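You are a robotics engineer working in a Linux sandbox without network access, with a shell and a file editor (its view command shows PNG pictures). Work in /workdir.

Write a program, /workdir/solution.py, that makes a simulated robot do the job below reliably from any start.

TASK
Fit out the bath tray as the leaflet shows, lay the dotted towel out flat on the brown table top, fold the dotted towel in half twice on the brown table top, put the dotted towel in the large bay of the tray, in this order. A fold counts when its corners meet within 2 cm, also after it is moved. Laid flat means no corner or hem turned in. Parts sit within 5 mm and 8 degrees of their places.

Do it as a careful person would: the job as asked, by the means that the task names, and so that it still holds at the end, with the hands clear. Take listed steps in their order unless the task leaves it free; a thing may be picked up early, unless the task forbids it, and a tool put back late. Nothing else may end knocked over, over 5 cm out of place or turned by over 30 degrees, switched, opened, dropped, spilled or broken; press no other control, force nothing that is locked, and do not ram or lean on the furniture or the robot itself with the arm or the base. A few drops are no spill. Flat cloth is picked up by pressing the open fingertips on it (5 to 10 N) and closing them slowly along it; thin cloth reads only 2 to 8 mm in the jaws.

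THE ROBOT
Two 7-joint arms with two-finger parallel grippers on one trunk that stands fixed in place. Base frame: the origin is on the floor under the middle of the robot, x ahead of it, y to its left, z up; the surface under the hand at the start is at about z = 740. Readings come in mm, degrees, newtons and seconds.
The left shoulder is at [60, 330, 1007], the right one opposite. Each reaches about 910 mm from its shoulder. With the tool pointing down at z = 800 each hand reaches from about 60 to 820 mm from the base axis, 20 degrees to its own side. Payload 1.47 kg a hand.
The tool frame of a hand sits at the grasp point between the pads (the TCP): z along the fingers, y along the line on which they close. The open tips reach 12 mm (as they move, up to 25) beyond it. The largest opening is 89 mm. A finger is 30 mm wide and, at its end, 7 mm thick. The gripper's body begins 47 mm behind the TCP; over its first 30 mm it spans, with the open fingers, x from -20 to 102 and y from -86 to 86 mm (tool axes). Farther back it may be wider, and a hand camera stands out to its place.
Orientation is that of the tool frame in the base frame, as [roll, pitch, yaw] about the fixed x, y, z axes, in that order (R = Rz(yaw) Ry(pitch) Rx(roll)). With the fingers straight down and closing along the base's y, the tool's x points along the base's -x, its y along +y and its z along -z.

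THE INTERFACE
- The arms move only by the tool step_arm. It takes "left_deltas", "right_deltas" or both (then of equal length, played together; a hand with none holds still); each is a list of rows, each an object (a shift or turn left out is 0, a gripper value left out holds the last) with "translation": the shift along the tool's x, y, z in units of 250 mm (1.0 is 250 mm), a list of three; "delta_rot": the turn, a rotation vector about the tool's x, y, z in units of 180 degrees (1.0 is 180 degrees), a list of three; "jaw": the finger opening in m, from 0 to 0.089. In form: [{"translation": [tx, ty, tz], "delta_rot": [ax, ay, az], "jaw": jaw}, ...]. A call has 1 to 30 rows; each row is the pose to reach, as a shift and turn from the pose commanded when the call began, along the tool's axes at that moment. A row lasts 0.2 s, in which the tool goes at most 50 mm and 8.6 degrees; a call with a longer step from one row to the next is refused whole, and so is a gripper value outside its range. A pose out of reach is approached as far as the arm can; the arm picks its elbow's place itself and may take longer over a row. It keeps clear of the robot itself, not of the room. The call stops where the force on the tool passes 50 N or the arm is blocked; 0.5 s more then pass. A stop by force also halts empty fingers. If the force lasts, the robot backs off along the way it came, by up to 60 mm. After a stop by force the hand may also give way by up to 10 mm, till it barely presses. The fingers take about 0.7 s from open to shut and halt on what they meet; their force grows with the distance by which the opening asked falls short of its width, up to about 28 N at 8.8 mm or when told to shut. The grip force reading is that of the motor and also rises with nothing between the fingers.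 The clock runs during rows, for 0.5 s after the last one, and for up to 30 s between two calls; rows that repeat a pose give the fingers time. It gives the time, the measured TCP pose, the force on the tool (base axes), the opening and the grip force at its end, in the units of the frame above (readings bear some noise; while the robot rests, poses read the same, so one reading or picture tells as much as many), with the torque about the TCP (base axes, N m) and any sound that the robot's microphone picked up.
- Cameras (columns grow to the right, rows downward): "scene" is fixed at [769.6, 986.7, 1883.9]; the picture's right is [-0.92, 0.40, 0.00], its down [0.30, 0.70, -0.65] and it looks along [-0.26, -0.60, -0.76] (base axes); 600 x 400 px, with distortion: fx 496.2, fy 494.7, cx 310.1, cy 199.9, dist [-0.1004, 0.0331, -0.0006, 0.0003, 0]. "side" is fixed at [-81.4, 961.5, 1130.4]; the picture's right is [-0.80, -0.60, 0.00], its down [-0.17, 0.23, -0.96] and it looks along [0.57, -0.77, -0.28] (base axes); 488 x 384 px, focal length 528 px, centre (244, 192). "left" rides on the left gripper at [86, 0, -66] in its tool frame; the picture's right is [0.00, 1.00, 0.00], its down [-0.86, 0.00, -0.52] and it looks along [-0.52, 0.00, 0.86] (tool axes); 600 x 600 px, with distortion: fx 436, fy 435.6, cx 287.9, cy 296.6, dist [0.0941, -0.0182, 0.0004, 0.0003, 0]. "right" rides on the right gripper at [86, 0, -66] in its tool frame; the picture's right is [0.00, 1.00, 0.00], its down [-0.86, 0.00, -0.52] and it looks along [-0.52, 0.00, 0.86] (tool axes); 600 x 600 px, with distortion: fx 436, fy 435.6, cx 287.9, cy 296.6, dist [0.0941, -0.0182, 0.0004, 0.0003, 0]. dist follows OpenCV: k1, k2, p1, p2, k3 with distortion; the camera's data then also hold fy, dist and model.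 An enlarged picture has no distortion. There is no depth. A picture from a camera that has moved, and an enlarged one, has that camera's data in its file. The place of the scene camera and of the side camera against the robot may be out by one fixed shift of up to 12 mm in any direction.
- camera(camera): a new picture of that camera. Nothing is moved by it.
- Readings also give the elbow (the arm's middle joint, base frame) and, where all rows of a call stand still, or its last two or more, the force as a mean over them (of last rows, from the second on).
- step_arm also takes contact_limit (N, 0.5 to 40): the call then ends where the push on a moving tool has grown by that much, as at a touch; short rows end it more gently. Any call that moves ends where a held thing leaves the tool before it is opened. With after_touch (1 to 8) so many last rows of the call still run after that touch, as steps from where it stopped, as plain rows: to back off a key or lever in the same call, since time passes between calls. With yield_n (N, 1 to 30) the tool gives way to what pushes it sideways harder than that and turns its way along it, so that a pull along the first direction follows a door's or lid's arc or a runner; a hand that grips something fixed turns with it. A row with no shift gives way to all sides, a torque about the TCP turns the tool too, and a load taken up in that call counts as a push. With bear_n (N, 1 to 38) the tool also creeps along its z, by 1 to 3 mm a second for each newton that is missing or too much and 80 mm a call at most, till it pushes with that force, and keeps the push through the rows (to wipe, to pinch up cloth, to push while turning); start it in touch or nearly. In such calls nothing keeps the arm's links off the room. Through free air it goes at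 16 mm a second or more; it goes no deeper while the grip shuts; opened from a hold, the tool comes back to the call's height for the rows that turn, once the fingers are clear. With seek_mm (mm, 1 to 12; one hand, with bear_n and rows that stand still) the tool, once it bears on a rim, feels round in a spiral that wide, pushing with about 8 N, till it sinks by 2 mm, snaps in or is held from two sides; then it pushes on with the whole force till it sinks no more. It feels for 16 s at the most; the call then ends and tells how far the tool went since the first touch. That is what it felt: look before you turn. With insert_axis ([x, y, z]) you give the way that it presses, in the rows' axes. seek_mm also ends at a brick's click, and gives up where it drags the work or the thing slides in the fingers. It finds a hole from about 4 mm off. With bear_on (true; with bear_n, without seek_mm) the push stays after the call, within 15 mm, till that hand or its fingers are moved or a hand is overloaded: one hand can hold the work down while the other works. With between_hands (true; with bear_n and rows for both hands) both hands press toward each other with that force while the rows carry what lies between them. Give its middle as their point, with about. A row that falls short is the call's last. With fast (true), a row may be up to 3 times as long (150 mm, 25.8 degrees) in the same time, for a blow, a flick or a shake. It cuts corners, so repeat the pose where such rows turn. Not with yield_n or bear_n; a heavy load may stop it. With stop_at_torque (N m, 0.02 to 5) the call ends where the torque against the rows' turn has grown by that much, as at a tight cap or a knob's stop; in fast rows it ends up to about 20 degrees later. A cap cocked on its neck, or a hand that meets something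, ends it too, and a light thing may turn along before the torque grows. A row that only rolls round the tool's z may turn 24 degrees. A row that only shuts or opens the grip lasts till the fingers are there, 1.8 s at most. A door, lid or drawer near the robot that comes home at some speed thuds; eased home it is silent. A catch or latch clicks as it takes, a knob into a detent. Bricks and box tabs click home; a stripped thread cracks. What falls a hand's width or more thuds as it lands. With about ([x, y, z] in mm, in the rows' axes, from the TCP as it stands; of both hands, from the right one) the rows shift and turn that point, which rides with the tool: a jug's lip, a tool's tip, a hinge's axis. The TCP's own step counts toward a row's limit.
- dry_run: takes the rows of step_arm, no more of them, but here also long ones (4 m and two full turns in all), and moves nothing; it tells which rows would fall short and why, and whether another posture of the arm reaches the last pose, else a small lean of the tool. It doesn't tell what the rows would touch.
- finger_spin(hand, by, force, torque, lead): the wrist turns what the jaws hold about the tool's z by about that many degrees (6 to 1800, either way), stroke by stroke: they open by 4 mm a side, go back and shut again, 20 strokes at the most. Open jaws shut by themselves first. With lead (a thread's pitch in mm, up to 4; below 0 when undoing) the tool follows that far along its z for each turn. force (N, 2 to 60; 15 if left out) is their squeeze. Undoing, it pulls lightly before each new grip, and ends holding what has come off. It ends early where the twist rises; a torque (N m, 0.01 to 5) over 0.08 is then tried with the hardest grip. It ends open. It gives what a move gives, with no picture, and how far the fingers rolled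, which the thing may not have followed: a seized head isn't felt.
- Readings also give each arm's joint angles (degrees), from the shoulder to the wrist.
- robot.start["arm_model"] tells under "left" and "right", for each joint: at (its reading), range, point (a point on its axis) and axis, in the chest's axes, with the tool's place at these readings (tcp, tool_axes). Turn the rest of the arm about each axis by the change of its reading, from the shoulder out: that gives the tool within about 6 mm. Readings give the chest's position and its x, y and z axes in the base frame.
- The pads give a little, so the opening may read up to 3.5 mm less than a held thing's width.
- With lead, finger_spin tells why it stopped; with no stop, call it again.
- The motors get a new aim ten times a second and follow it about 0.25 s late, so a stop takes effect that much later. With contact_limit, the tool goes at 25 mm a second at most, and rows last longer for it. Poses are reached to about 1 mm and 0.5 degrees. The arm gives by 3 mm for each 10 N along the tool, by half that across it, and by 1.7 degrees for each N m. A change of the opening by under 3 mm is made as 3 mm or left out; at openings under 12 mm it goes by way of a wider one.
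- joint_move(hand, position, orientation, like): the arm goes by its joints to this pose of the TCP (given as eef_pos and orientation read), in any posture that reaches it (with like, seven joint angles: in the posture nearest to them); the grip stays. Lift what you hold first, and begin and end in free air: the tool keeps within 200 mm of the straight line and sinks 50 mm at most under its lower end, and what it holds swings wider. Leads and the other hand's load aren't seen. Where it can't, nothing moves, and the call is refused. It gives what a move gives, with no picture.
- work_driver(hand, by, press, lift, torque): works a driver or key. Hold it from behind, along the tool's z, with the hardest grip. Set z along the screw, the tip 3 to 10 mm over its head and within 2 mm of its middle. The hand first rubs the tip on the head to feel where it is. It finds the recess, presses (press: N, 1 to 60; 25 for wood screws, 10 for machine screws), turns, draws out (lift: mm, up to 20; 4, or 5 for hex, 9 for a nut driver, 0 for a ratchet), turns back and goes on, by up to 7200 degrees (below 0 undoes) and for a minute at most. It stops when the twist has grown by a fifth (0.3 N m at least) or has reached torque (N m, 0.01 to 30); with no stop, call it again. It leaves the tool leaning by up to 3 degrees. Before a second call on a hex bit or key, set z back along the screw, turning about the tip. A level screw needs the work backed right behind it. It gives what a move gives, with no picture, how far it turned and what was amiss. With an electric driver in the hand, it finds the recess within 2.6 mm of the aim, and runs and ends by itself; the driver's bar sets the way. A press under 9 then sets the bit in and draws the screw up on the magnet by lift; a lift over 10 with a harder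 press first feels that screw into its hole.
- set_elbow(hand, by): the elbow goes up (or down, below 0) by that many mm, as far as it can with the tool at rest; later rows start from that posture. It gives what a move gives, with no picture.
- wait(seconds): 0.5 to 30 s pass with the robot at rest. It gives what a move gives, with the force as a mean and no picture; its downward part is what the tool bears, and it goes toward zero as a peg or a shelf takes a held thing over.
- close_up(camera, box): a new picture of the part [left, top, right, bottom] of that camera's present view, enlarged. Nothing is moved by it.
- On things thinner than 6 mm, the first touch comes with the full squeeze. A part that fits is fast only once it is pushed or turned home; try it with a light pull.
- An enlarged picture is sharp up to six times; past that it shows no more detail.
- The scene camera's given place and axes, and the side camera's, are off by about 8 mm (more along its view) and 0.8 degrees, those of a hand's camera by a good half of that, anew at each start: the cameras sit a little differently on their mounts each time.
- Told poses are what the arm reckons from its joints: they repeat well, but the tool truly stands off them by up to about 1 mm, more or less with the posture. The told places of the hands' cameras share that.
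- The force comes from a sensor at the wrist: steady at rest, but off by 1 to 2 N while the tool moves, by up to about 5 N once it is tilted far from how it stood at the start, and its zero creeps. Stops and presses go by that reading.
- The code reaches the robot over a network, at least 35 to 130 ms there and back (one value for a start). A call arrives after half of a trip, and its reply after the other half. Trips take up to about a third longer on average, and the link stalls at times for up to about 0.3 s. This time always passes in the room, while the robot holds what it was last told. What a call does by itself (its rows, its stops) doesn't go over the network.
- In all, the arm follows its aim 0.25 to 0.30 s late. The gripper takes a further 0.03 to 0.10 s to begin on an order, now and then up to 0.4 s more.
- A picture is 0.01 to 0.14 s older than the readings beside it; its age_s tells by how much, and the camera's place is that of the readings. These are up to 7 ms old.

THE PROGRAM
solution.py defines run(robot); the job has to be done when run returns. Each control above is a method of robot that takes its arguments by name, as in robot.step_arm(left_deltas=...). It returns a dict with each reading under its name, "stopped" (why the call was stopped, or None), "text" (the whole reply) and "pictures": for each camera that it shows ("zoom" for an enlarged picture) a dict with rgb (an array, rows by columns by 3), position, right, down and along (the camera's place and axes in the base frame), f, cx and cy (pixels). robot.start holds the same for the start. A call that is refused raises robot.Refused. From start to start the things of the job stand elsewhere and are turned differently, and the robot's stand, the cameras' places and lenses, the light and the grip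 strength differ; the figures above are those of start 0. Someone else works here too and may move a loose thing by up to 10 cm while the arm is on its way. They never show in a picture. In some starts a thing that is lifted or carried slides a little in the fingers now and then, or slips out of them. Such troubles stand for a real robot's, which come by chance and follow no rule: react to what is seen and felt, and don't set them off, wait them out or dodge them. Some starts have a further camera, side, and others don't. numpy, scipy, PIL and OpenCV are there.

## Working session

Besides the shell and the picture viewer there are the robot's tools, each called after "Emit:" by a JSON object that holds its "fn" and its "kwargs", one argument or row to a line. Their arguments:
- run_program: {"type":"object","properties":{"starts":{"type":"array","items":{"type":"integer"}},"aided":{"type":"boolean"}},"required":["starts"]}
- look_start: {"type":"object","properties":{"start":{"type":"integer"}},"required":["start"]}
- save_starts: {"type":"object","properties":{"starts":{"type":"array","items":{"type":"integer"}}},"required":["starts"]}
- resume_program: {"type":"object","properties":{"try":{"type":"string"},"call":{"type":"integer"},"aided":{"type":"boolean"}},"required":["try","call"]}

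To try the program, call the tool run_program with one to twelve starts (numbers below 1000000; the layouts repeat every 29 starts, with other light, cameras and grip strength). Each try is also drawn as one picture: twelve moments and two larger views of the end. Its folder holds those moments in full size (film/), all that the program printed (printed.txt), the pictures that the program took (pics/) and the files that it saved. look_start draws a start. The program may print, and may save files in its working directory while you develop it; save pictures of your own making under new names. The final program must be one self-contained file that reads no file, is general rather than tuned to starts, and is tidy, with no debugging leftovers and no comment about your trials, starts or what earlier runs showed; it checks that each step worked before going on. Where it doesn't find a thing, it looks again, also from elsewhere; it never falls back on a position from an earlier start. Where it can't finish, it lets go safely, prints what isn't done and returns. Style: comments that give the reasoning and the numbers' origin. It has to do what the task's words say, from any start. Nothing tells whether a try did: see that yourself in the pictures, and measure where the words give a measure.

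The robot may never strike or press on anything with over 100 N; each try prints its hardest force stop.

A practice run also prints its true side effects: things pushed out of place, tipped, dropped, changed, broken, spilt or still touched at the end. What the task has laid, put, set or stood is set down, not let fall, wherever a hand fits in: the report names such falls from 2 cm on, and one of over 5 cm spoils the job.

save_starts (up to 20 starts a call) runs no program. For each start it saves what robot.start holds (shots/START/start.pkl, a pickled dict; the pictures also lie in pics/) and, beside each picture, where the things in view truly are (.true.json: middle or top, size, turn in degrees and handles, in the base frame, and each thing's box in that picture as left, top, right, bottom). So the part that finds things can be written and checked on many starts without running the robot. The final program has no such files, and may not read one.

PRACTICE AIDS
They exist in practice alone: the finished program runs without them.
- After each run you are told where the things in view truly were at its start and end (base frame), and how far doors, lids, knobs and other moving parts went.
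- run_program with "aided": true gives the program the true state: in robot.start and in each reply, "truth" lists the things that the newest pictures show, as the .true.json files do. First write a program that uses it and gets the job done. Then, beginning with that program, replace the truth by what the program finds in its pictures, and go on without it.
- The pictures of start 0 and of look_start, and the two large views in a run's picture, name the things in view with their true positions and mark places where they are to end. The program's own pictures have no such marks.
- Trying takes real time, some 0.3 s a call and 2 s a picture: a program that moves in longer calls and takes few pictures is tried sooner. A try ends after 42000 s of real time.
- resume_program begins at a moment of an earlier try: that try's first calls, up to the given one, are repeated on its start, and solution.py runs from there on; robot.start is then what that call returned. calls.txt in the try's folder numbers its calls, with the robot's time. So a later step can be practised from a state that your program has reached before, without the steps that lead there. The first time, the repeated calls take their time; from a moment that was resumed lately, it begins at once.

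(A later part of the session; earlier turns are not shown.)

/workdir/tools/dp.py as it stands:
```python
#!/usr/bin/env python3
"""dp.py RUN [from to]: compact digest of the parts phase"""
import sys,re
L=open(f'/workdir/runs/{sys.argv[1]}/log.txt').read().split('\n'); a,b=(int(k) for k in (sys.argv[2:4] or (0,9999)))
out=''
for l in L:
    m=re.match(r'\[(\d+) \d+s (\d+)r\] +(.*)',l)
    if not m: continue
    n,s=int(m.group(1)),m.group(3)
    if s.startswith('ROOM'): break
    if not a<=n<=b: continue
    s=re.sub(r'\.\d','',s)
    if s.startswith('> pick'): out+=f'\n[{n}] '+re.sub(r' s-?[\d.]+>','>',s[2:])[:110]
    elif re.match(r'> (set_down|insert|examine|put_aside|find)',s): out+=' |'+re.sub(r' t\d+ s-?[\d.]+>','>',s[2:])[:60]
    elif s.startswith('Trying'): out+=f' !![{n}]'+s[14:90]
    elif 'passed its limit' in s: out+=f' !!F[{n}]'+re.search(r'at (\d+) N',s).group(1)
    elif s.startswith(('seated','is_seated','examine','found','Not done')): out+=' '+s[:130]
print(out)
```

```bash
cd /workdir && awk '/^\[(4[1-9]|5[0-9]|6[0-9]) /' runs/048_start300/log.txt | cut -c1-200 | grep -v 'load off' | head -70; python3 tools/dp.py 048_start310 | cut -c1-330 | head -14
```

```text
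[41 122s 401r]   . step_ l4 [434.2,75.7,875.6,180.1,0.4,0.2] F[-0.5,-0.4,-0.1] w67.6 g0 q[15,4,19,129,-2,47,36]
[41 122s 401r] > pick right <bottle stand [435.0,75.0,765.0] y0.0 t0.0 s-1.00> [435.0,75.0,789.3,-180.0,0.0,0.0]
[42 125s 404r]   . step_ l12 [306.3,540.0,1020.5,254.9,-0.2,-0.1] F[-0.3,-0.3,-0.3] w88.4 g0 q[-22,-31,-15,136,-8,75,42]
[43 128s 408r]   . step_ r15 [433.9,75.2,875.0,-180.0,0.0,0.1] F[-0.2,0.2,0.2] w88.8 g0 q[5,30,49,104,-26,58,64]
[44 128s 409r]   look right view14
[44 128s 409r]   recheck True <bottle stand [435.4,75.3,765.0] y0.4 t0.0 s0.76> true[436.0,75.0,765.0] y180.0 t0
[45 130s 410r]   . step_ r1 [434.8,75.1,874.8,-180.1,0.0,0.1] F[-0.1,0.2,0.2] w82.0 g0 q[5,30,48,104,-26,58,64]
[46 131s 411r]   . step_ r1 [435.2,74.7,830.2,-179.6,0.0,-0.2] F[-0.1,0.4,-0.1] w82.0 g0 q[8,34,45,106,-30,53,66]
[47 133s 416r]   . step_ r9 [435.4,76.1,789.5,-179.6,0.0,-0.2] F[-0.1,0.3,0.3] w82.0 g0 q[10,38,42,107,-33,48,68]
[48 133s 419r]   look right view15
[48 133s 419r]   recheck True <bottle stand [434.4,75.2,765.0] y0.2 t0.0 s0.83> true[436.0,75.0,765.0] y180.0 t0
[49 135s 423r]   . step_ r1 [435.4,76.1,789.7,-179.6,0.0,-0.1] F[0.0,0.1,0.4] w51.6 g28 q[10,38,42,107,-33,48,68]
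[50 136s 424r]   . step_ r1 [435.5,75.5,812.0,-179.6,0.1,-0.1] F[-0.1,0.0,-0.2] w51.6 g28 q[10,35,43,106,-31,51,67]
[50 136s 424r] > insert <bottle stand [472.1,-291.4,771.0] y0.2 t0.0 s-1.00> tray
[51 139s 429r]   . step_ r13 [460.8,-325.6,880.2,-179.4,-0.0,0.4] F[0.1,0.4,0.3] w0.0 g20 q[-33,-7,34,139,6,47,-5]
[51 139s 429r]   . stopped: stopped in row 12 (right hand): the held thing left the tool; the commanded pose is now th
[51 139s 429r] Trying again: the move was stopped: stopped in row 12 (right hand): the held thing left the tool; the commanded pose is now the measured one.
[51 139s 429r] > recover
[52 140s 430r]   . step_ r1 [460.8,-325.7,880.1,-179.5,-0.1,0.3] F[0.0,0.0,0.1] w0.0 g20 q[-33,-7,34,139,6,47,-4]
[53 142s 431r]   . step_ r3 [496.1,-341.5,978.6,-194.9,-0.0,0.3] F[-0.2,0.4,0.1] w88.8 g0 q[-35,-8,32,122,5,64,9]
[54 142s 433r]   look right view16
[54 142s 433r]   confirm view16 <tray [425.2,-399.5,761.0] y0.2 t0.0 s1.30> shift [-0.1,-0.0,0.0] true[425.0,-400.0,761.0] y0.0 t0
[54 142s 433r]   recheck True <tray [425.3,-399.5,761.0] y0.2 t0.0 s-1.00> true[425.0,-400.0,761.0] y0.0 t0
[54 142s 433r] > examine bottle stand [460.8,-325.7,880.1]
[55 148s 438r]   . step_ r21 [403.4,-278.2,958.8,-39.4,0.2,-0.1] F[0.1,0.2,0.1] w88.8 g0 q[-9,-24,16,141,7,62,-138]
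[56 148s 439r]   look right view17
[57 150s 441r]   . step_ r10 [485.4,-256.8,960.0,-109.3,-0.4,-0.1] F[0.1,0.4,0.0] w88.8 g0 q[-18,-7,26,125,4,62,-64]
[58 150s 442r]   look right view18
[59 153s 445r]   . step_ r11 [533.5,-337.8,960.4,-189.4,0.3,0.0] F[0.2,0.4,0.2] w88.8 g0 q[-23,1,23,117,0,62,9]
[60 153s 446r]   look right view19
[60 153s 448r]   confirm view17 <bottle stand [453.1,-212.0,765.0] y-6.0 t0.0 s0.77> shift [0.0,-0.0,-0.0] true[453.0,-212.0,765.0] y174.0 t0
[60 153s 448r]   confirm view18 <bottle stand [453.0,-211.7,765.0] y-6.0 t0.0 s0.74> shift [-0.1,0.3,0.0] true[453.0,-212.0,765.0] y174.0 t0
[60 153s 449r]   confirm view19 <bottle stand [452.9,-211.7,765.0] y-5.9 t0.0 s0.69> shift [-0.1,0.3,-0.0] true[453.0,-212.0,765.0] y174.0 t0
[60 153s 449r]   confirm view17 <bottle stand [451.9,-212.2,771.0] y-6.4 t0.0 s0.60> shift [0.0,0.1,-0.0] true[453.0,-212.0,765.0] y174.0 t0
[60 153s 450r]   confirm view18 <bottle stand [453.0,-210.8,771.0] y-6.0 t0.0 s0.57> shift [1.2,1.5,-0.0] true[453.0,-212.0,765.0] y174.0 t0
[60 153s 450r]   confirm view19 <bottle stand [455.3,-214.8,771.0] y-6.4 t0.0 s0.61> shift [3.4,-2.4,-0.0] true[453.0,-212.0,765.0] y174.0 t0
[60 153s 450r]   confirm view17 <bottle stand [396.4,-217.8,814.5] y-98.8 t90.0 s0.34> shift [2.0,-0.2,0.0] true[453.0,-212.0,765.0] y174.0 t0
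[60 153s 451r]   confirm view18 <bottle stand [394.1,-216.5,814.5] y-93.3 t90.0 s0.16> shift [-0.3,1.1,0.0] true[453.0,-212.0,765.0] y174.0 t0
[60 153s 451r]   confirm view19 <bottle stand [393.7,-219.7,814.5] y-98.3 t90.0 s0.04> shift [-0.7,-2.1,-0.0] true[453.0,-212.0,765.0] y174.0 t0
[60 153s 452r]   confirm view17 <bottle stand [394.1,-217.5,820.5] y-98.9 t90.0 s0.34> shift [1.0,-0.1,0.0] true[453.0,-212.0,765.0] y174.0 t0
[60 153s 452r]   confirm view18 <bottle stand [395.0,-219.0,820.5] y-102.0 t90.0 s0.15> shift [1.9,-1.6,-0.0] true[453.0,-212.0,765.0] y174.0 t0
[60 153s 452r]   confirm view19 <bottle stand [391.5,-219.0,820.5] y-99.2 t90.0 s0.03> shift [-1.7,-1.6,-0.0] true[453.0,-212.0,765.0] y174.0 t0
[60 153s 454r]   confirm view17 <bottle stand [452.8,-213.1,766.0] y-6.1 t90.0 s0.36> shift [-0.0,-0.0,-0.0] true[453.0,-212.0,765.0] y174.0 t0
[60 153s 454r]   confirm view18 <bottle stand [454.0,-213.1,766.0] y-6.8 t90.0 s0.18> shift [1.1,-0.1,-0.0] true[453.0,-212.0,765.0] y174.0 t0
[60 153s 454r]   confirm view19 <bottle stand [454.6,-213.7,766.0] y-6.0 t90.0 s0.39> shift [1.8,-0.7,0.0] true[453.0,-212.0,765.0] y174.0 t0
[60 153s 456r]   confirm view17 <bottle stand [451.7,-212.9,772.0] y-6.2 t90.0 s0.37> shift [-0.0,-0.0,0.0] true[453.0,-212.0,765.0] y174.0 t0
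[60 153s 456r]   confirm view18 <bottle stand [452.5,-212.6,772.0] y-7.3 t90.0 s0.15> shift [0.8,0.3,-0.0] true[453.0,-212.0,765.0] y174.0 t0
[60 153s 456r]   confirm view19 <bottle stand [454.3,-215.8,772.0] y-7.3 t90.0 s0.30> shift [2.6,-2.9,-0.0] true[453.0,-212.0,765.0] y174.0 t0
[60 153s 457r]   confirm view17 <bottle stand [451.5,-212.5,765.0] y-6.1 t180.0 s0.45> shift [0.0,-0.0,0.0] true[453.0,-212.0,765.0] y174.0 t0
[60 153s 457r]   confirm view18 <bottle stand [452.9,-213.9,765.0] y-6.2 t180.0 s0.36> shift [1.4,-1.4,0.0] true[453.0,-212.0,765.0] y174.0 t0
[60 153s 458r]   confirm view19 <bottle stand [453.1,-211.8,765.0] y-5.9 t180.0 s0.26> shift [1.7,0.6,-0.0] true[453.0,-212.0,765.0] y174.0 t0
[60 153s 458r]   confirm view17 <bottle stand [469.4,-214.3,771.0] y-6.1 t180.0 s0.35> shift [-0.1,0.0,0.0] true[453.0,-212.0,765.0] y174.0 t0
[60 153s 459r]   confirm view18 <bottle stand [466.0,-214.8,771.0] y-6.2 t180.0 s0.31> shift [-3.5,-0.4,0.0] true[453.0,-212.0,765.0] y174.0 t0
[60 153s 459r]   confirm view19 <bottle stand [466.8,-214.5,771.0] y-3.6 t180.0 s0.13> shift [-2.7,-0.2,0.0] true[453.0,-212.0,765.0] y174.0 t0
[60 153s 460r]   confirm view17 <bottle stand [453.0,-212.0,765.0] y-6.0 t0.0 s0.77> shift [0.2,-0.3,-0.0] true[453.0,-212.0,765.0] y174.0 t0
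[60 153s 460r]   confirm view18 <bottle stand [453.0,-211.7,765.0] y-6.0 t0.0 s0.75> shift [0.1,-0.1,0.0] true[453.0,-212.0,765.0] y174.0 t0
[60 153s 460r]   confirm view19 <bottle stand [452.9,-211.7,765.0] y-5.9 t0.0 s0.68> shift [-0.0,0.0,-0.0] true[453.0,-212.0,765.0] y174.0 t0
[60 153s 461r]   confirm view17 <bottle stand [452.0,-213.0,771.0] y-5.9 t0.0 s0.56> shift [-3.8,1.8,-0.0] true[453.0,-212.0,765.0] y174.0 t0
[60 153s 461r]   confirm view18 <bottle stand [455.9,-211.4,771.0] y-6.9 t0.0 s0.57> shift [0.2,3.3,-0.0] true[453.0,-212.0,765.0] y174.0 t0
[60 153s 461r]   confirm view19 <bottle stand [457.1,-214.8,771.0] y-6.2 t0.0 s0.60> shift [1.3,-0.0,-0.0] true[453.0,-212.0,765.0] y174.0 t0
[60 153s 464r]   confirm view17 <bottle stand [452.8,-213.1,766.0] y-6.2 t90.0 s0.36> shift [-1.8,0.7,-0.0] true[453.0,-212.0,765.0] y174.0 t0
[60 153s 465r]   confirm view18 <bottle stand [454.1,-212.6,766.0] y-6.3 t90.0 s0.19> shift [-0.6,1.1,0.0] true[453.0,-212.0,765.0] y174.0 t0
[60 153s 465r]   confirm view19 <bottle stand [454.6,-213.8,766.0] y-6.0 t90.0 s0.39> shift [0.0,-0.0,0.0] true[453.0,-212.0,765.0] y174.0 t0
[60 153s 466r]   confirm view17 <bottle stand [458.0,-213.6,772.0] y-6.1 t90.0 s0.29> shift [1.9,2.8,0.0] true[453.0,-212.0,765.0] y174.0 t0
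[60 153s 467r]   confirm view18 <bottle stand [457.8,-219.0,772.0] y-1.3 t90.0 s0.18> shift [1.7,-2.6,0.0] true[453.0,-212.0,765.0] y174.0 t0
[60 153s 467r]   confirm view19 <bottle stand [456.1,-216.4,772.0] y-6.0 t90.0 s0.36> shift [0.0,-0.0,0.0] true[453.0,-212.0,765.0] y174.0 t0
[60 153s 469r]   examined bottle stand <bottle stand [452.9,-211.7,765.0] y-5.9 t0.0 s0.73> true[453.0,-212.0,765.0] y174.0 t0
[60 153s 470r] > pick left <bottle stand [452.9,-211.7,765.0] y-5.9 t0.0 s0.73> [454.0,-201.2,784.5,174.1,-4.1,-39.8]
[61 176s 482r]   . step_ r6 [378.9,-539.4,1019.6,-221.9,0.3,0.0] F[0.0,0.4,-0.2] w88.8 g0 q[-42,-19,8,127,3,71,6]
[62 180s 484r]   . step_ l17 [456.2,-173.0,876.0,174.1,-4.3,-39.6] F[-0.1,-0.4,-0.1] w88.4 g0 q[28,28,20,107,48,29,-1]

[28] pick right <bottle stand [467,220,765] y79 t0> [467,220,789,-100,0,-0] |insert <bottle stand [571,-241,771] y-0> tray
[50] pick left <green bottle [636,386,785] y0 t0> [636,386,806,180,0,0] |set_down left <green bottle [450,180,785] y0>
[63] pick right <green bottle [450,180,785] y0 t0> [450,180,806,-120,0,0] |insert <green bottle [523,-241,791] y-45> bottle stand !![74]the bottle stand is no longer where it was. |set_down right <green bottle [450,180,785] y-45>
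[81] pick right <green bottle [450,180,785] y-45 t0> [450,180,806,-120,-0,-0] |insert <green bottle [523,-241,791] y-90> bottle stand !![91]the bottle stand is no longer where it was. |set_down right <green bottle [450,180,785] y-90>
[98] pick right <green bottle [450,180,785] y-90 t0> [450,180,806,-120,0,-0] |insert <green bottle [523,-241,791] y-135> bottle stand !![108]the bottle stand is no longer where it was. |set_down right <green bottle [450,180,785] y-134>
[115] pick right <green bottle [450,180,785] y-134 t0> [450,180,806,-134,0,0] |insert <green bottle [523,-241,791] y-165> bottle stand !![125]the bottle stand is no longer where it was. |set_down right <green bottle [450,180,785] y-164>
[132] pick right <green bottle [450,180,785] y-164 t0> [450,180,806,-134,0,-0] |insert <green bottle [523,-241,791] y165> bottle stand !![142]the bottle stand is no longer where it was. |set_down right <green bottle [450,180,785] y165>
[149] pick right <green bottle [450,180,785] y165 t0> [450,180,806,-120,-0,-0] |insert <green bottle [523,-241,791] y120> bottle stand !![159]the bottle stand is no longer where it was. |set_down right <green bottle [450,180,785] y120>
[166] pick right <green bottle [450,180,785] y120 t0> [450,180,806,-120,0,0] |insert <green bottle [523,-241,791] y75> bottle stand !![176]the bottle stand is no longer where it was. |set_down right <green bottle [450,180,785] y74>
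[183] pick right <green bottle [450,180,785] y74 t0> [450,180,806,-120,-0,-0] |insert <green bottle [523,-241,791] y30> bottle stand !![192]the move was stopped: stopped in row 13 (right hand): the held thing left th |examine green bottle [508,-263,892] examined green bottle <green bottle [494,-174,785] y0 t0 s07> true[495,-175,
[201] pick right <green bottle [494,-174,785] y0 t0> [494,-174,806,-90,0,0] |insert <green bottle [523,-241,791] y-75> bottle stand !![211]the bottle stand is no longer where it was. |set_down right <green bottle [450,180,785] y-74>
[216] pick left <white bottle [565,450,785] y0 t0> [565,450,806,135,0,0] |set_down left <white bottle [495,-105,785] y0>
[229] pick right <white bottle [495,-105,785] y0 t0> [495,-105,806,-150,0,0] !![237]the white bottle has moved between the fingers.
```

```bash
cd /workdir && awk '/^\[(3[5-9]|4[0-9]|50|7[2-9]|80) /' runs/048_start310/log.txt | cut -c1-170 | head -50; echo; awk '/^\[(6[3-9]|14[0-9]) /' runs/048_start300/log.txt | cut -c1-170 | grep -v confirm| head -24; grep -n 'SEATED' runs/048_start300/log.txt | cut -c1-170 | head -5
```

```text
[35 115s 388r]   . step_ r1 [465.9,220.1,785.8,-100.3,-0.1,-0.2] F[-0.4,0.2,0.3] w51.5 g28 q[36,60,32,62,-30,65,-13]
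[36 116s 389r]   . step_ r1 [465.7,219.6,808.8,-100.3,-0.0,-0.1] F[-0.3,0.1,0.0] w51.5 g28 q[36,58,32,62,-29,68,-13]
[36 116s 389r]   . load off [-0.4,0.2,0.0] tilt 0
[36 116s 389r] > insert <bottle stand [571.9,-241.6,771.0] y-0.0 t0.0 s-1.00> tray
[37 120s 395r]   . step_ r15 [561.3,-306.7,857.5,-179.8,-0.2,0.1] F[-0.4,0.1,-0.3] w51.5 g28 q[-12,14,16,118,-5,48,6]
[37 120s 395r]   . load off [-0.1,0.3,-0.3] tilt 0
[38 120s 396r]   look right view14
[38 120s 396r]   confirm view14 <bottle stand [561.0,-306.5,836.9] y-0.0 t0.3 s0.76> shift [-1.1,0.1,0.1] true[562.0,-306.0,837.0] y0.0 t0
[38 120s 396r]   confirm view14 <bottle stand [559.4,-306.2,833.6] y1.4 t1.1 s0.53> shift [-2.7,0.4,0.9] true[562.0,-306.0,837.0] y0.0 t0
[38 120s 397r]   confirm view14 <bottle stand [560.2,-303.7,828.1] y1.1 t0.5 s0.47> shift [-1.9,2.9,-0.6] true[562.0,-306.0,837.0] y0.0 t0
[38 120s 397r]   confirm view14 <bottle stand [559.3,-306.6,824.0] y0.3 t0.9 s0.52> shift [-2.8,0.0,-0.7] true[562.0,-306.0,837.0] y0.0 t0
[38 120s 397r]   confirm view14 <bottle stand [559.4,-308.8,820.9] y0.4 t1.3 s0.46> shift [-2.7,-2.1,0.2] true[562.0,-306.0,837.0] y0.0 t0
[38 120s 398r]   confirm view14 <tray [521.4,-349.7,761.0] y0.1 t0.0 s0.74> shift [-3.3,-0.2,-0.0] true[525.0,-350.0,761.0] y0.0 t0
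[39 124s 402r]   . step_ r2 [569.1,-241.1,854.0,-179.8,0.2,0.0] F[-0.4,-0.2,-0.1] w51.5 g27 q[-7,17,18,116,-7,48,15]
[39 124s 402r]   . load off [-0.0,-0.1,0.2] tilt 0
[40 127s 406r]   . step_ r19 [568.3,-242.4,827.0,-179.7,-0.2,-0.1] F[-0.4,0.3,-0.6] w51.5 g28 q[-6,20,17,116,-8,45,15]
[40 127s 406r]   . load off [-0.1,-0.4,0.2] tilt 1
[40 127s 406r]   . stopped: stopped in row 13 (right hand): the force on the tool changed by as much as was asked; the
[40 127s 406r]   lowered to 21.6
[41 142s 429r]   . step_ r3 [565.8,-249.1,816.3,-176.8,-3.3,-0.3] F[-0.3,0.0,0.6] w51.5 g28 q[-6,22,16,114,-8,48,12]
[41 142s 429r]   . load off [-1.5,-0.2,-1.4] tilt 8
[41 142s 429r]   . stopped: stopped in row 3 (right hand): it sank and bears again, or is held from two sides; the com
[41 142s 429r]   seek: the first touch: [-2.9, -6.8, -9.7] chest position: [0.0, 0.1, 1007.1] chest axes: [[1.0, 0.0, 0.0], [0.0, 1.0, 0.0], [0.0, 0.0, 1.0]] stopped in r
[42 143s 431r]   . step_ r4 [568.2,-244.9,817.2,-178.4,-1.4,0.1] F[-0.4,0.1,-0.3] w51.5 g27 q[-6,22,16,116,-8,45,13]
[42 143s 431r]   . load off [-2.6,0.1,-1.5] tilt 9
[42 143s 431r]   . stopped: stopped in row 2 (right hand): the force on the tool changed by as much as was asked; the 
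[42 143s 431r]   lowered to 11.8
[43 144s 432r]   . step_ r1 [568.4,-245.1,817.2,-178.4,-1.4,0.1] F[-0.4,0.1,0.2] w67.2 g0 q[-6,22,16,116,-8,45,13]
[43 144s 432r]   . load off [-2.6,1.9,7.5] tilt 15
[44 146s 433r]   . step_ r3 [570.0,-245.5,875.7,-178.4,-1.4,0.1] F[-0.2,0.2,0.1] w67.5 g0 q[-7,16,17,112,-6,53,12]
[45 147s 434r]   . step_ r3 [596.4,-290.9,978.1,-195.3,-0.2,-0.0] F[-0.2,0.5,-0.5] w88.8 g0 q[-8,13,14,99,-3,68,22]
[46 147s 435r]   look right view15
[46 147s 436r]   confirm view15 <tray [524.2,-351.0,761.0] y-0.1 t0.0 s1.27> shift [-0.5,-1.4,0.0] true[524.0,-351.0,761.0] y0.0 t0
[46 147s 436r]   recheck True <tray [524.7,-349.6,761.0] y-0.0 t0.0 s-1.00> true[524.0,-351.0,761.0] y0.0 t0
[46 147s 436r]   confirm view15 <bottle stand [567.0,-243.1,771.0] y0.1 t0.0 s0.44> shift [-4.9,-1.5,0.0] true[566.0,-247.0,789.0] y3.0 t15
[47 150s 440r]   . step_ r7 [561.8,-332.1,978.6,-244.8,0.1,-0.0] F[-0.4,0.3,0.1] w88.8 g0 q[-8,6,8,108,-1,66,65]
[48 150s 442r]   look right view16
[48 150s 442r]   confirm view16 <tray [524.3,-351.2,761.0] y-0.2 t0.0 s1.32> shift [-0.4,-1.6,-0.0] true[524.0,-351.0,761.0] y0.0 t0
[48 150s 442r]   recheck True <tray [524.7,-349.6,761.0] y-0.0 t0.0 s-1.00> true[524.0,-351.0,761.0] y0.0 t0
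[48 150s 443r]   confirm view16 <bottle stand [570.2,-236.5,771.0] y-6.0 t0.0 s0.50> shift [-1.6,5.1,0.0] true[566.0,-247.0,789.0] y3.0 t15
[48 150s 443r] NOT SEATED <bottle stand [571.9,-241.6,771.0] y-0.0 t0.0 s-1.00> true[566.0,-247.0,789.0] y3.0 t15
[49 154s 447r]   . step_ r7 [596.1,-290.7,978.4,-194.8,-0.2,-0.0] F[-0.3,-0.1,-0.3] w88.8 g0 q[-7,13,12,99,-3,68,21]
[50 154s 448r]   look right view17
[50 154s 449r]   confirm view17 <tray [524.3,-350.9,761.0] y-0.2 t0.0 s0.94> shift [-0.4,-1.3,-0.0] true[524.0,-351.0,761.0] y0.0 t0
[50 154s 449r]   recheck True <tray [524.7,-349.6,761.0] y-0.0 t0.0 s-1.00> true[524.0,-351.0,761.0] y0.0 t0
[50 154s 449r]   confirm view17 <bottle stand [568.6,-243.1,771.0] y0.0 t0.0 s0.44> shift [-3.2,-1.5,0.0] true[566.0,-247.0,789.0] y3.0 t15
[50 154s 451r] SEATED <bottle stand [571.9,-241.6,771.0] y-0.0 t0.0 s-1.00> true[566.0,-247.0,789.0] y3.0 t15
[50 154s 452r] > pick left <green bottle [636.5,386.5,785.0] y0.0 t0.0 s-1.00> [636.5,386.5,806.6,180.0,0.0,0.0]
[72 194s 494r]   . step_ r1 [448.8,180.6,828.6,-120.0,0.0,0.4] F[-0.3,0.0,-0.1] w31.1 g28 q[30,46,32,80,-26,61,7]
[72 194s 494r]   . load off [-0.3,0.6,0.4] tilt 0

[63 180s 485r]   look left view20
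[63 180s 486r]   recheck True <bottle stand [453.6,-210.1,765.0] y-6.0 t0.0 s0.72> true[453.0,-212.0,765.0] y174.0 t0
[64 181s 486r]   . step_ l1 [456.5,-172.5,875.6,174.2,-4.3,-39.7] F[-0.7,-0.4,-0.4] w81.6 g0 q[28,28,20,107,48,29,-1]
[65 182s 487r]   . step_ l2 [458.0,-173.5,815.6,173.9,-3.9,-39.8] F[-0.6,0.0,-0.2] w81.6 g0 q[27,35,23,107,52,23,-9]
[66 185s 489r]   . step_ l9 [455.2,-200.2,784.6,174.1,-4.2,-39.8] F[-0.2,-0.5,-0.6] w81.6 g0 q[30,42,23,102,51,20,-8]
[67 185s 489r]   look left view21
[67 185s 491r]   recheck True <bottle stand [453.6,-210.8,765.0] y-5.9 t0.0 s0.61> true[453.0,-212.0,765.0] y174.0 t0
[68 188s 493r]   . step_ l1 [454.7,-200.1,785.1,173.8,-4.4,-40.2] F[-0.5,-0.8,-0.6] w14.4 g28 q[29,42,24,102,52,20,-9]
[68 188s 493r] Trying again: the jaws did not close on the bottle stand.
[68 188s 493r] > recover
[69 189s 494r]   . step_ l1 [454.7,-200.1,785.1,173.8,-4.4,-40.2] F[-0.5,-0.6,-0.5] w27.9 g0 q[29,42,24,102,52,20,-9]
[140 366s 701r]   . step_ r1 [435.5,74.8,875.5,-135.2,0.1,-0.2] F[0.3,0.1,0.1] w61.6 g0 q[28,22,22,105,-10,55,9]
[141 367s 702r]   . step_ r1 [434.4,76.0,873.2,-134.7,-0.1,0.4] F[0.2,0.3,0.1] w61.6 g0 q[28,22,22,105,-10,54,8]
[142 370s 704r]   . step_ r14 [435.3,76.3,806.6,-135.1,-0.1,0.0] F[0.6,0.0,0.2] w61.6 g0 q[29,29,20,108,-13,46,11]
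[143 370s 704r]   look right view44
[143 370s 705r]   recheck True <green bottle [434.6,75.4,785.0] y0.0 t0.0 s0.94> true[435.0,76.0,785.0] y124.0 t0
[144 373s 706r]   . step_ r1 [435.6,76.3,806.9,-135.0,-0.1,0.1] F[0.3,-0.4,2.5] w30.4 g28 q[29,29,20,108,-13,46,11]
[145 374s 707r]   . step_ r1 [435.2,77.1,827.9,-135.0,0.0,-0.1] F[0.0,0.5,-0.4] w30.4 g28 q[29,27,20,107,-12,48,11]
[145 374s 707r]   . load off [0.3,-0.1,-0.0] tilt 0
[145 374s 707r] > insert <green bottle [423.7,-291.5,791.0] y-44.8 t0.0 s-1.00> bottle stand
[146 377s 710r]   . step_ r13 [412.2,-356.8,893.2,-180.1,-0.1,0.2] F[0.1,0.4,-0.6] w30.4 g28 q[-1,-17,-3,147,-1,50,-4]
[146 377s 710r]   . load off [0.3,0.3,0.3] tilt 0
[147 377s 711r]   look right view45
[147 377s 711r] Trying again: the bottle stand is no longer where it was.
204:[77 202s 512r] NOT SEATED <bottle stand [472.1,-291.4,771.0] y0.2 t0.0 s-1.00> true[452.0,-216.0,765.0] y173.0 t0
270:[100 267s 589r] NOT SEATED <bottle stand [472.1,-291.4,771.0] y0.2 t0.0 s-1.00> true[450.0,-226.0,765.0] y176.0 t0
342:[123 331s 674r] SEATED <bottle stand [472.1,-291.4,771.0] y0.2 t0.0 s-1.00> true[449.0,-231.0,765.0] y177.0 t0
1489:[647 1296s 1659r] NOT SEATED <soap dish [346.6,-291.8,771.0] y0.2 t0.0 s-1.00> true[346.0,-300.0,798.0] y1.0 t17
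1500:[651 1305s 1670r] NOT SEATED <soap dish [345.0,-303.9,771.0] y-0.6 t0.0 s-1.00> true[346.0,-300.0,798.0] y1.0 t17
```

```bash
cd /workdir && cat src/e_cell.py
```

```text
# ---------------------------------------------------------------------------------------------
# What stands where, and how to move and look among it
# ---------------------------------------------------------------------------------------------

PARTS = (SOAP, DISH, GREEN, ORANGE, PLAIN, STAND)   # easiest first: each one found is masked out
SHOULDERS = grid([135], [*range(-330, -200, 30), *range(210, 331, 30)], range(950, 1071, 30))
PLATE = grid(range(30, 151, 10), range(-330, 331, 10), [TABLE])  # on which the arms stand

# Camera places and forward leans from which the hands see the table, well above the leaflet.
LOOKOUTS = {'left': [((520, 330, 1220), 20), ((420, 480, 1180), 20), ((740, 420, 1200), 26),
                     ((700, 160, 1200), 26)],
            'right': [((520, -330, 1220), 20), ((720, -200, 1200), 32)]}
MORE_LOOKOUTS = {'left': [((560, 560, 1150), 20), ((430, 120, 1150), 20), ((760, 300, 1120), 42)],
                 'right': [((500, -60, 1150), 20), ((620, -440, 1150), 26)]}


def camera_pose(hand, eye, heading, lean):
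    """The pose that puts the hand's camera at `eye`."""
    pose = np.array([*eye, heading, *lean], float)
    return in_range(hand, shifted(pose, -tool_axes(pose) @ LENS))


def hand_blocks(opening):
    """Blocks round the fingertips, fingers, knuckles, body, camera and wrist (tool axes)."""
    tip, half = tip_length(opening), opening / 2
    return np.array([[(-15, -half - 12, tip - 40), (15, half + 12, tip)],
                     [(-18, -half - 24, tip - 55), (18, half + 24, tip - 40)],
                     [(-18, -half - 42, -110), (18, half + 42, tip - 55)],
                     [(-25, -55, -110), (40, 55, -47)],
                     [(40, -27, -110), (108, 27, -47)],
                     [(-48, -48, -300), (60, 48, -110)]])


def hand_parts(pose, opening):
    """Points all over each of those blocks."""
    return [pose[:3] + grid(*np.linspace(low, high, 6).T) @ tool_axes(pose).T
            for low, high in hand_blocks(opening)]


def clearance(pose, opening, points, floor=True):
    """The least gap between the hand and these points, or between its body and the table."""
    axes, blocks = tool_axes(pose), hand_blocks(opening)
    local = (points - pose[:3]) @ axes
    outside = np.maximum(blocks[:, :1] - local, local - blocks[:, 1:])
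    lowest = pose[2] + (blocks[1:] * axes[2]).min(1).sum(1).min()
    return min(norm(np.maximum(outside, 0)).min(initial=500), lowest - TABLE * floor)


class Cell(Arms):
    """The robot with its picture of the table."""

    def __init__(self, robot):
        super().__init__(robot)
        self.cameras = {hand: Camera() for hand in SIDE}
        self.things = {}                    # by shape, as last seen
        self.loads = {}                     # by hand: the part it holds, in the tool's axes
        self.lost = {}                      # by shape: where a missing part last was
        self.leaflet = self.walls = np.empty((0, 3))
        self.heap = np.empty((0, 3))        # points over the crumpled towel
        self.table_edge = None

    # Moving ------------------------------------------------------------------------------------

    def obstacles(self, *but):
        skins = [thing.skin for shape, thing in self.things.items() if shape not in but]
        return np.vstack([SHOULDERS, self.leaflet, self.walls, *skins])

    def hand_parts(self, hand):
        return hand_parts(self.pose(hand), self.opening(hand))

    def load_at(self, hand, pose):
        load, axes = self.loads[hand], tool_axes(pose)
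        return Thing(load.shape, pose[:3] + axes @ load.centre, axes @ load.axes)

    def routes(self, hand, start, goal):
        """Ways from one pose to another: straight, then ever higher and farther round.

        With a load, round is better than over: what slips from low down mostly stays standing.
        """
        yield [goal]
        detours = ((0, 0), (-100, 0), (-50, 120), (-200, 0), (-50, 250), (80, 120), (100, 0))
        dislike = 5 if hand in self.loads else 0.5
        ways = sorted(itertools.product(detours, (0, 20, 45, 90, 150)),
                      key=lambda way: norm(way[0]) + dislike * way[1])
        for (ahead, aside), rise in ways:
            height = max(start[2], goal[2]) + rise
            first, last = lifted_to(start, height), lifted_to(goal, height)
            middle = (first[:3] + last[:3]) / 2 + [ahead, SIDE[hand] * aside, 0]
            detour = [np.array([*middle, *end[3:]]) for end in (first, last)] if ahead else []
            yield [shifted((start + goal) / 2, [ahead, SIDE[hand] * aside, rise]), goal]
            yield [first, *detour, last, goal]
            if detour:
                yield [*detour, goal]

    def travel(self, hand, goal, opening=None):
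        """Go through free air, by the first route that keeps the hand and its load clear."""
        self.mind_elbow(hand)
        points = np.vstack([self.obstacles(), *self.hand_parts(OTHER[hand])])
        tree, heap = cKDTree(points), cKDTree(self.heap)
        widest = max(self.opening(hand), opening or 0)

        def gap(pose):
            if not 2 < spare_reach(hand, pose) < 518 or abs(wrist_roll(hand, pose)) > 175:
                return -50.0
            # If need be, the towel may be brushed.
            gaps = [clearance(pose, widest, points), clearance(pose, widest, self.heap) + 2]
            if hand in self.loads:
                load = self.load_at(hand, pose)
                gaps += [tree.query(load.skin)[0].min(), heap.query(load.skin)[0].min() + 2,
                         load.skin[:, 2].min() - TABLE,
                         load.centre[0] - self.table_edge]      # never over the floor
            return min(gaps)

        start = self.pose(hand)
        ends = [(end[:3], max(gap(end) - 2, 1)) for end in (start, goal)]

        def room(pose):
            """The share of the wanted gap; that is 16, but less close to a cramped end."""
            return gap(pose) / min(16, *(had + norm(pose[:3] - end) / 10 for end, had in ends))

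        best = (0, None)
        for route in self.routes(hand, start, goal):
            poses = [pose for a, b in zip([start, *route], route)
                     for pose in np.linspace(a, b, int(abs(b - a).max() / 20) + 2)[1:]]
            shares = list(itertools.takewhile(lambda share: share > best[0], map(room, poses)))
            if len(shares) == len(poses):
                best = (min(shares), route)
            if best[0] >= 1:
                break
        if best[1] is None:
            raise Trouble(f'there is no clear way for the {hand} hand')
        self.move({hand: best[1]}, opening=opening)

    def park(self, hand):
        """Wait out on the arm's own side, out of the other hand's way and sight."""
        tray = self.things[TRAY].centre[1]
        place = at_height((380, tray - 140) if hand == 'right' else
                          (min(self.table_edge + 60, 380), max(tray + 890, 540)), 1020)
        if norm(place - self.place(hand)) > 20:
            roll = np.clip(wrist_roll(hand, self.pose(hand)), -120, 120)
            heading = angle_of(place - shoulder(hand)) + SIDE[hand] * (180 + roll)
            self.travel(hand, np.array([*place, heading, 0, 0]), OPEN)
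            if abs(self.readings[hand + '_joint angles'][2]) > 25:      # the upper arm is twisted
                with contextlib.suppress(Trouble):
                    self.by_joints(hand, self.pose(hand))

    # Looking -----------------------------------------------------------------------------------

    def look(self, hand):
        camera = self.cameras[hand]
        picture = self.call('camera', camera=hand)['pictures'][hand]
        view = View(picture, camera, self.place(hand), self.axes(hand), self.opening(hand))
        if camera.table_tones is None:
            # The upper half of the first view is mostly table, and what lies on it is paler.
            pixels = tones(blur(view.rgb[:300], 2)).reshape(-1, 3)
            camera.table_tones = np.median(pixels[pixels[:, 2] < np.quantile(pixels[:, 2], 0.7)], 0)
        return view

    def look_from(self, hand, eye, lean):
        self.travel(hand, camera_pose(hand, eye, 180, (lean, 0)), OPEN)
        return self.look(hand)

    def scan(self, hand, lookouts):
        self.park(OTHER[hand])
        return [self.look_from(hand, *lookout) for lookout in lookouts[hand]]

    def look_at(self, hand, point, distance, heading, slant=31):
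        """View a point from about this heading, `slant` degrees off the vertical."""
        points = np.vstack([self.obstacles(), self.heap, *self.hand_parts(OTHER[hand])])
        changes = grid(np.arange(-180, 180, 15), (0, -15, 15, -30), (0, 60, 120))
        for spin, tip, farther in sorted(changes, key=lambda change: abs(change) @ [1, 2, 0.5]):
            ahead = toward(heading + spin)
            way = toward(slant + tip)
            eye = point - (distance + farther) * np.array([*ahead * way[1], -way[0]])
            pose = camera_pose(hand, eye, heading + spin, ahead * (slant + tip - 31))
            if reachable(hand, pose) and clearance(pose, OPEN, points) > 20:
                self.travel(hand, pose, OPEN)
                return self.look(hand)
        raise Trouble(f'the {hand} hand cannot get a view of {np.round(point)}')

    def covers(self, shape):
        """What may hide part of this shape from a camera above, or be taken for it."""
        known = self.things.get(shape)
        top = known.skin[:, 2].max() if known else TABLE
        others = [thing.skin for thing in self.things.values() if thing.shape not in (shape, TRAY)]
        others += [self.things[TRAY].world(wall) for wall in TRAY_WALLS]
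        loads = [self.load_at(hand, self.pose(hand)).skin for hand in self.loads]
        pictured = [] if known else [self.leaflet]
        return [skin for skin in others if skin[:, 2].max() > top + 3] + loads + pictured

    def recheck(self, view, shape):
        """Update a thing from this view, as it may have been moved; tells if it was found.

        The tray's many parallel edges also match a little way off, so its place is kept while
        it still fits there.
        """
        known, covers = self.things[shape], self.covers(shape)
        if shape is TRAY:
            thing = confirm(view, known, 2, covers, STILL, 0.3)
            if is_sure(thing, 1.3):
                return True
        else:
            thing = confirm(view, known, 15, covers)
        if not is_sure(thing, 1.6):
            guess, step = known, 2.5 if shape is TRAY else 1.3
            for radius in (130, 40):
                guess = search(view, guess, radius, min(known.period / 2, 45), step, covers)
            guess = confirm(view, guess, 8, covers)
            thing = best_of([thing, guess]) if is_sure(guess) else thing
        if not is_sure(thing, 0.4 if norm(thing.centre - known.centre) < 4 else 1):
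            return False
        for part in list(self.things.values()):
            if shape is TRAY and part.sunk:
                self.things[part.shape] = part.riding(known, thing)
        self.things[shape] = thing
        return True

    def view_tray(self, heading=165):
        """A fresh picture of the narrow bays from end to end, which also updates the tray."""
        self.park('left')
        for distance in (290, 420):
            view = self.look_at('right', self.things[TRAY].world([10, 75, 35]), distance, heading)
            if self.recheck(view, TRAY):
                return view
        raise Trouble('the tray is no longer where it was')

    def matches(self, views, shape, rests):
        """Likely places of a missing part anywhere on the table, the best first."""
        guesses = [Thing.on_table(shape, (self.table_edge + 330, 100), rest) for rest in rests]
        found = [seek(view, guess, np.array([330, 680]), self.covers(shape))
                 for view, guess in itertools.product(views, guesses)]
        return sorted((each for each in found if is_sure(each, 0.7)), key=lambda each: -each.score)

    def examine(self, shape, place):
        """Look for a missing part near this place; tells if it was found.

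        One picture fits several ways of resting, but only the true one fits from all sides.
        """
        hand = 'left' if place[1] > 0 else 'right'
        self.park(OTHER[hand])
        views = self.circle_over(hand, at_height(place, TABLE + 20), 310)
        covers = self.covers(shape)
        in_tray = (abs(self.things[TRAY].local(place)) < TRAY.size / 2)[:2].all()
        on_towel = norm((self.heap - place)[:, :2]).min(initial=99) < 30
        lifts = (0, 6, 14, 24) if on_towel else (0, 6) if in_tray else [0]
        found = []
        for view, rest, lift in itertools.product(views[::2], shape.rests, lifts):
            thing = seek(view, Thing.on_table(shape, place, rest).moved(lift * UP), 120, covers)
            if is_sure(thing, 0.6):
                thing.score = np.mean([confirm(each, thing, 2, covers, STILL).score
                                       for each in views])
                found.append(thing)
        if is_sure(best_of(found), 0.9):
            self.things[shape] = best_of(found)
        return shape in self.things

    def find(self, shape):
        """Look for a missing part where it last was, then all over the table."""
        def places():
            if shape in self.lost:
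                yield self.lost.pop(shape)
            for lookouts in (LOOKOUTS, MORE_LOOKOUTS):
                views = self.scan('right', lookouts) + self.scan('left', lookouts)
                found = self.matches(views, shape, shape.rests)
                for _ in range(3):
                    yield from (each.centre for each in found[:1])
                    found = [each for each in found if norm(each.centre - found[0].centre) > 90]

        for place in places():
            with contextlib.suppress(Trouble):
                if self.examine(shape, place):
                    return
        raise Trouble(f'the {shape.name} was not found')

    def calibrate(self, views, shapes):
        """Find how the camera truly sits on the hand: things stay put while the hand turns.

        Each view is first matched by itself, and at several heights: at a wrong scale, the two
        edges of a wall get mixed up.
        """
        sightings = []
        for view, shape in itertools.product(views, shapes):
            known, covers = self.things[shape], self.covers(shape)
            if Sighting(view, known, 1).share_in_sight > 0.45:
                thing = best_of(confirm(view, known.moved(rise * UP), 35, covers, FLOATING, 0.45)
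                                for rise in ((-14, -7, 0, 7, 14) if shape is TRAY else [0]))
                if is_sure(thing):
                    sightings.append(Sighting(view, thing, 1.2, covers))

        def fitted(chosen):
            camera, things = views[0].camera, {shape: self.things[shape] for shape in shapes}
            camera.mount = np.zeros(6)
            for slack in (10, 2, 0.7, 0.7):
                things = dict(zip(shapes, adjust(chosen, things.values(), RESTING, camera, slack)))
                pairs = [(each.view, things[each.thing.shape]) for each in sightings]
                if slack < 1:
                    chosen = [Sighting(*pair, 1.2, self.covers(pair[1].shape)) for pair in pairs]
            return sum(search(*pair, 1, 0).score for pair in pairs), camera.mount, things

        # Among few matches a wrong one leads the fit astray, so each is also left out in turn.
        fits = [fitted([each for each in sightings if each is not left_out])
                for left_out in [None, *sightings * (2 < len(sightings) < 7)] if sightings]
        if fits:
            _, views[0].camera.mount, things = max(fits, key=lambda fit: fit[0])
            self.things.update(things)

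    def circle_over(self, hand, point, distance):
        """Views of one point from headings that lie far apart."""
        bearing = angle_of(point - shoulder(hand))
        return [self.look_at(hand, point, distance, bearing + SIDE[hand] * (180 + roll))
                for roll in (-140, -70, 10)]

    def straighten(self):
        """Go up to the first lookouts by the joints: elbows up, and the last joints mid-range."""
        self.glide({hand: lifted_to(self.pose(hand), 1100) for hand in SIDE}, opening=OPEN)
        for hand in sorted(SIDE, key=lambda hand: SIDE[hand] * self.place(hand)[1]):
            eye, lean = LOOKOUTS[hand][0]
            self.by_joints(hand, camera_pose(hand, eye, 180, (lean, 0)))

    def survey(self):
        """Find the tray, the table's edge, the leaflet and the parts, and calibrate the cameras."""
        self.straighten()
        views = {hand: [self.look_from(hand, *lookout) for lookout in LOOKOUTS[hand]]
                 for hand in ('right', 'left')}
        self.find_tray(views['right'])
        tray = self.things[TRAY]
        every = views['left'] + views['right']
        self.note_room(every)
        for shape in PARTS:
            part = best_of(self.matches(views['left'], shape, [UPRIGHT]))
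            if is_sure(part):
                self.things[shape] = part

        parts = [shape for shape in PARTS if shape in self.things]
        if parts:
            handy = min((self.things[shape].centre for shape in parts),
                        key=lambda centre: norm(centre[:2] - (480, 330)))
            self.calibrate(views['left'] + self.circle_over('left', handy, 290), parts)
        self.park('left')
        close = self.circle_over('right', tray.world([0, 80, 21]), 215)
        self.calibrate(views['right'] + close, [TRAY])
        self.note_room(every)
        for shape in PARTS:
            if shape not in self.things:
                with contextlib.suppress(Trouble):
                    self.find(shape)

    def note_room(self, views):
        """The room's walls may stand just behind the 690 deep table and close right of the tray."""
        tray = self.things[TRAY]
        self.table_edge = find_table_edge(views, tray)
        back, side, heights = self.table_edge + 700, tray.centre[1] - 370, range(740, 1400, 40)
        self.walls = np.vstack([grid([back], np.arange(side, 800, 40), heights),
                                grid(np.arange(100, back, 40), [side], heights)])
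        self.find_leaflet(views)
        self.note_heap(views)

    def find_tray(self, views):
        more = (self.look_from('right', *lookout) for lookout in MORE_LOOKOUTS['right'])
        for view in itertools.chain(views, more):
            tray = search(view, Thing.on_table(TRAY, view.eye, UPRIGHT), 240, 180, 3)
            self.things[TRAY] = confirm(view, tray, 12)
            if is_sure(confirm(view, tray, 12, freedom=FLOATING)):
                return
        raise Trouble('the tray was not found')

    def find_leaflet(self, views):
        low, high = np.array([self.table_edge, -600]), np.array([self.table_edge + 690, 600])
        more = ([self.look_from(hand, *lookout) for lookout in MORE_LOOKOUTS[hand]]
                for hand in SIDE)
        for extra in itertools.chain([[]], more):
            views += extra
            leaflet = find_leaflet(views, low, high, [self.things[TRAY].skin])
            if leaflet is not None:
                self.leaflet = leaflet
                return
        raise Trouble('the leaflet was not found')

    def note_heap(self, views):
        """Mark where the crumpled towel lies: it rises to some 70 mm in its middle."""
        votes = 0
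        for view in views:
            plan = Plan(view, (self.table_edge, -600), (1000, 600), TABLE + 15, 1.5, [self.leaflet])
            votes = votes + plan.seen * (dotted_ground(plan) - 0.45)
        count, labels, stats, _ = cv2.connectedComponentsWithStats((votes > 0).astype(np.uint8))
        if count > 1:
            towel = labels == 1 + stats[1:, cv2.CC_STAT_AREA].argmax()
            towel = cv2.morphologyEx(towel.astype(np.uint8), cv2.MORPH_CLOSE, disc(14))
            depth = cv2.distanceTransform(cv2.dilate(towel, disc(3)), cv2.DIST_L2, 3)[::7, ::7]
            heights = TABLE + np.minimum(10 + 1.5 * plan.step * depth, 70)
            self.heap = at_height(plan.xy[::7, ::7], heights)[depth > 0]
```

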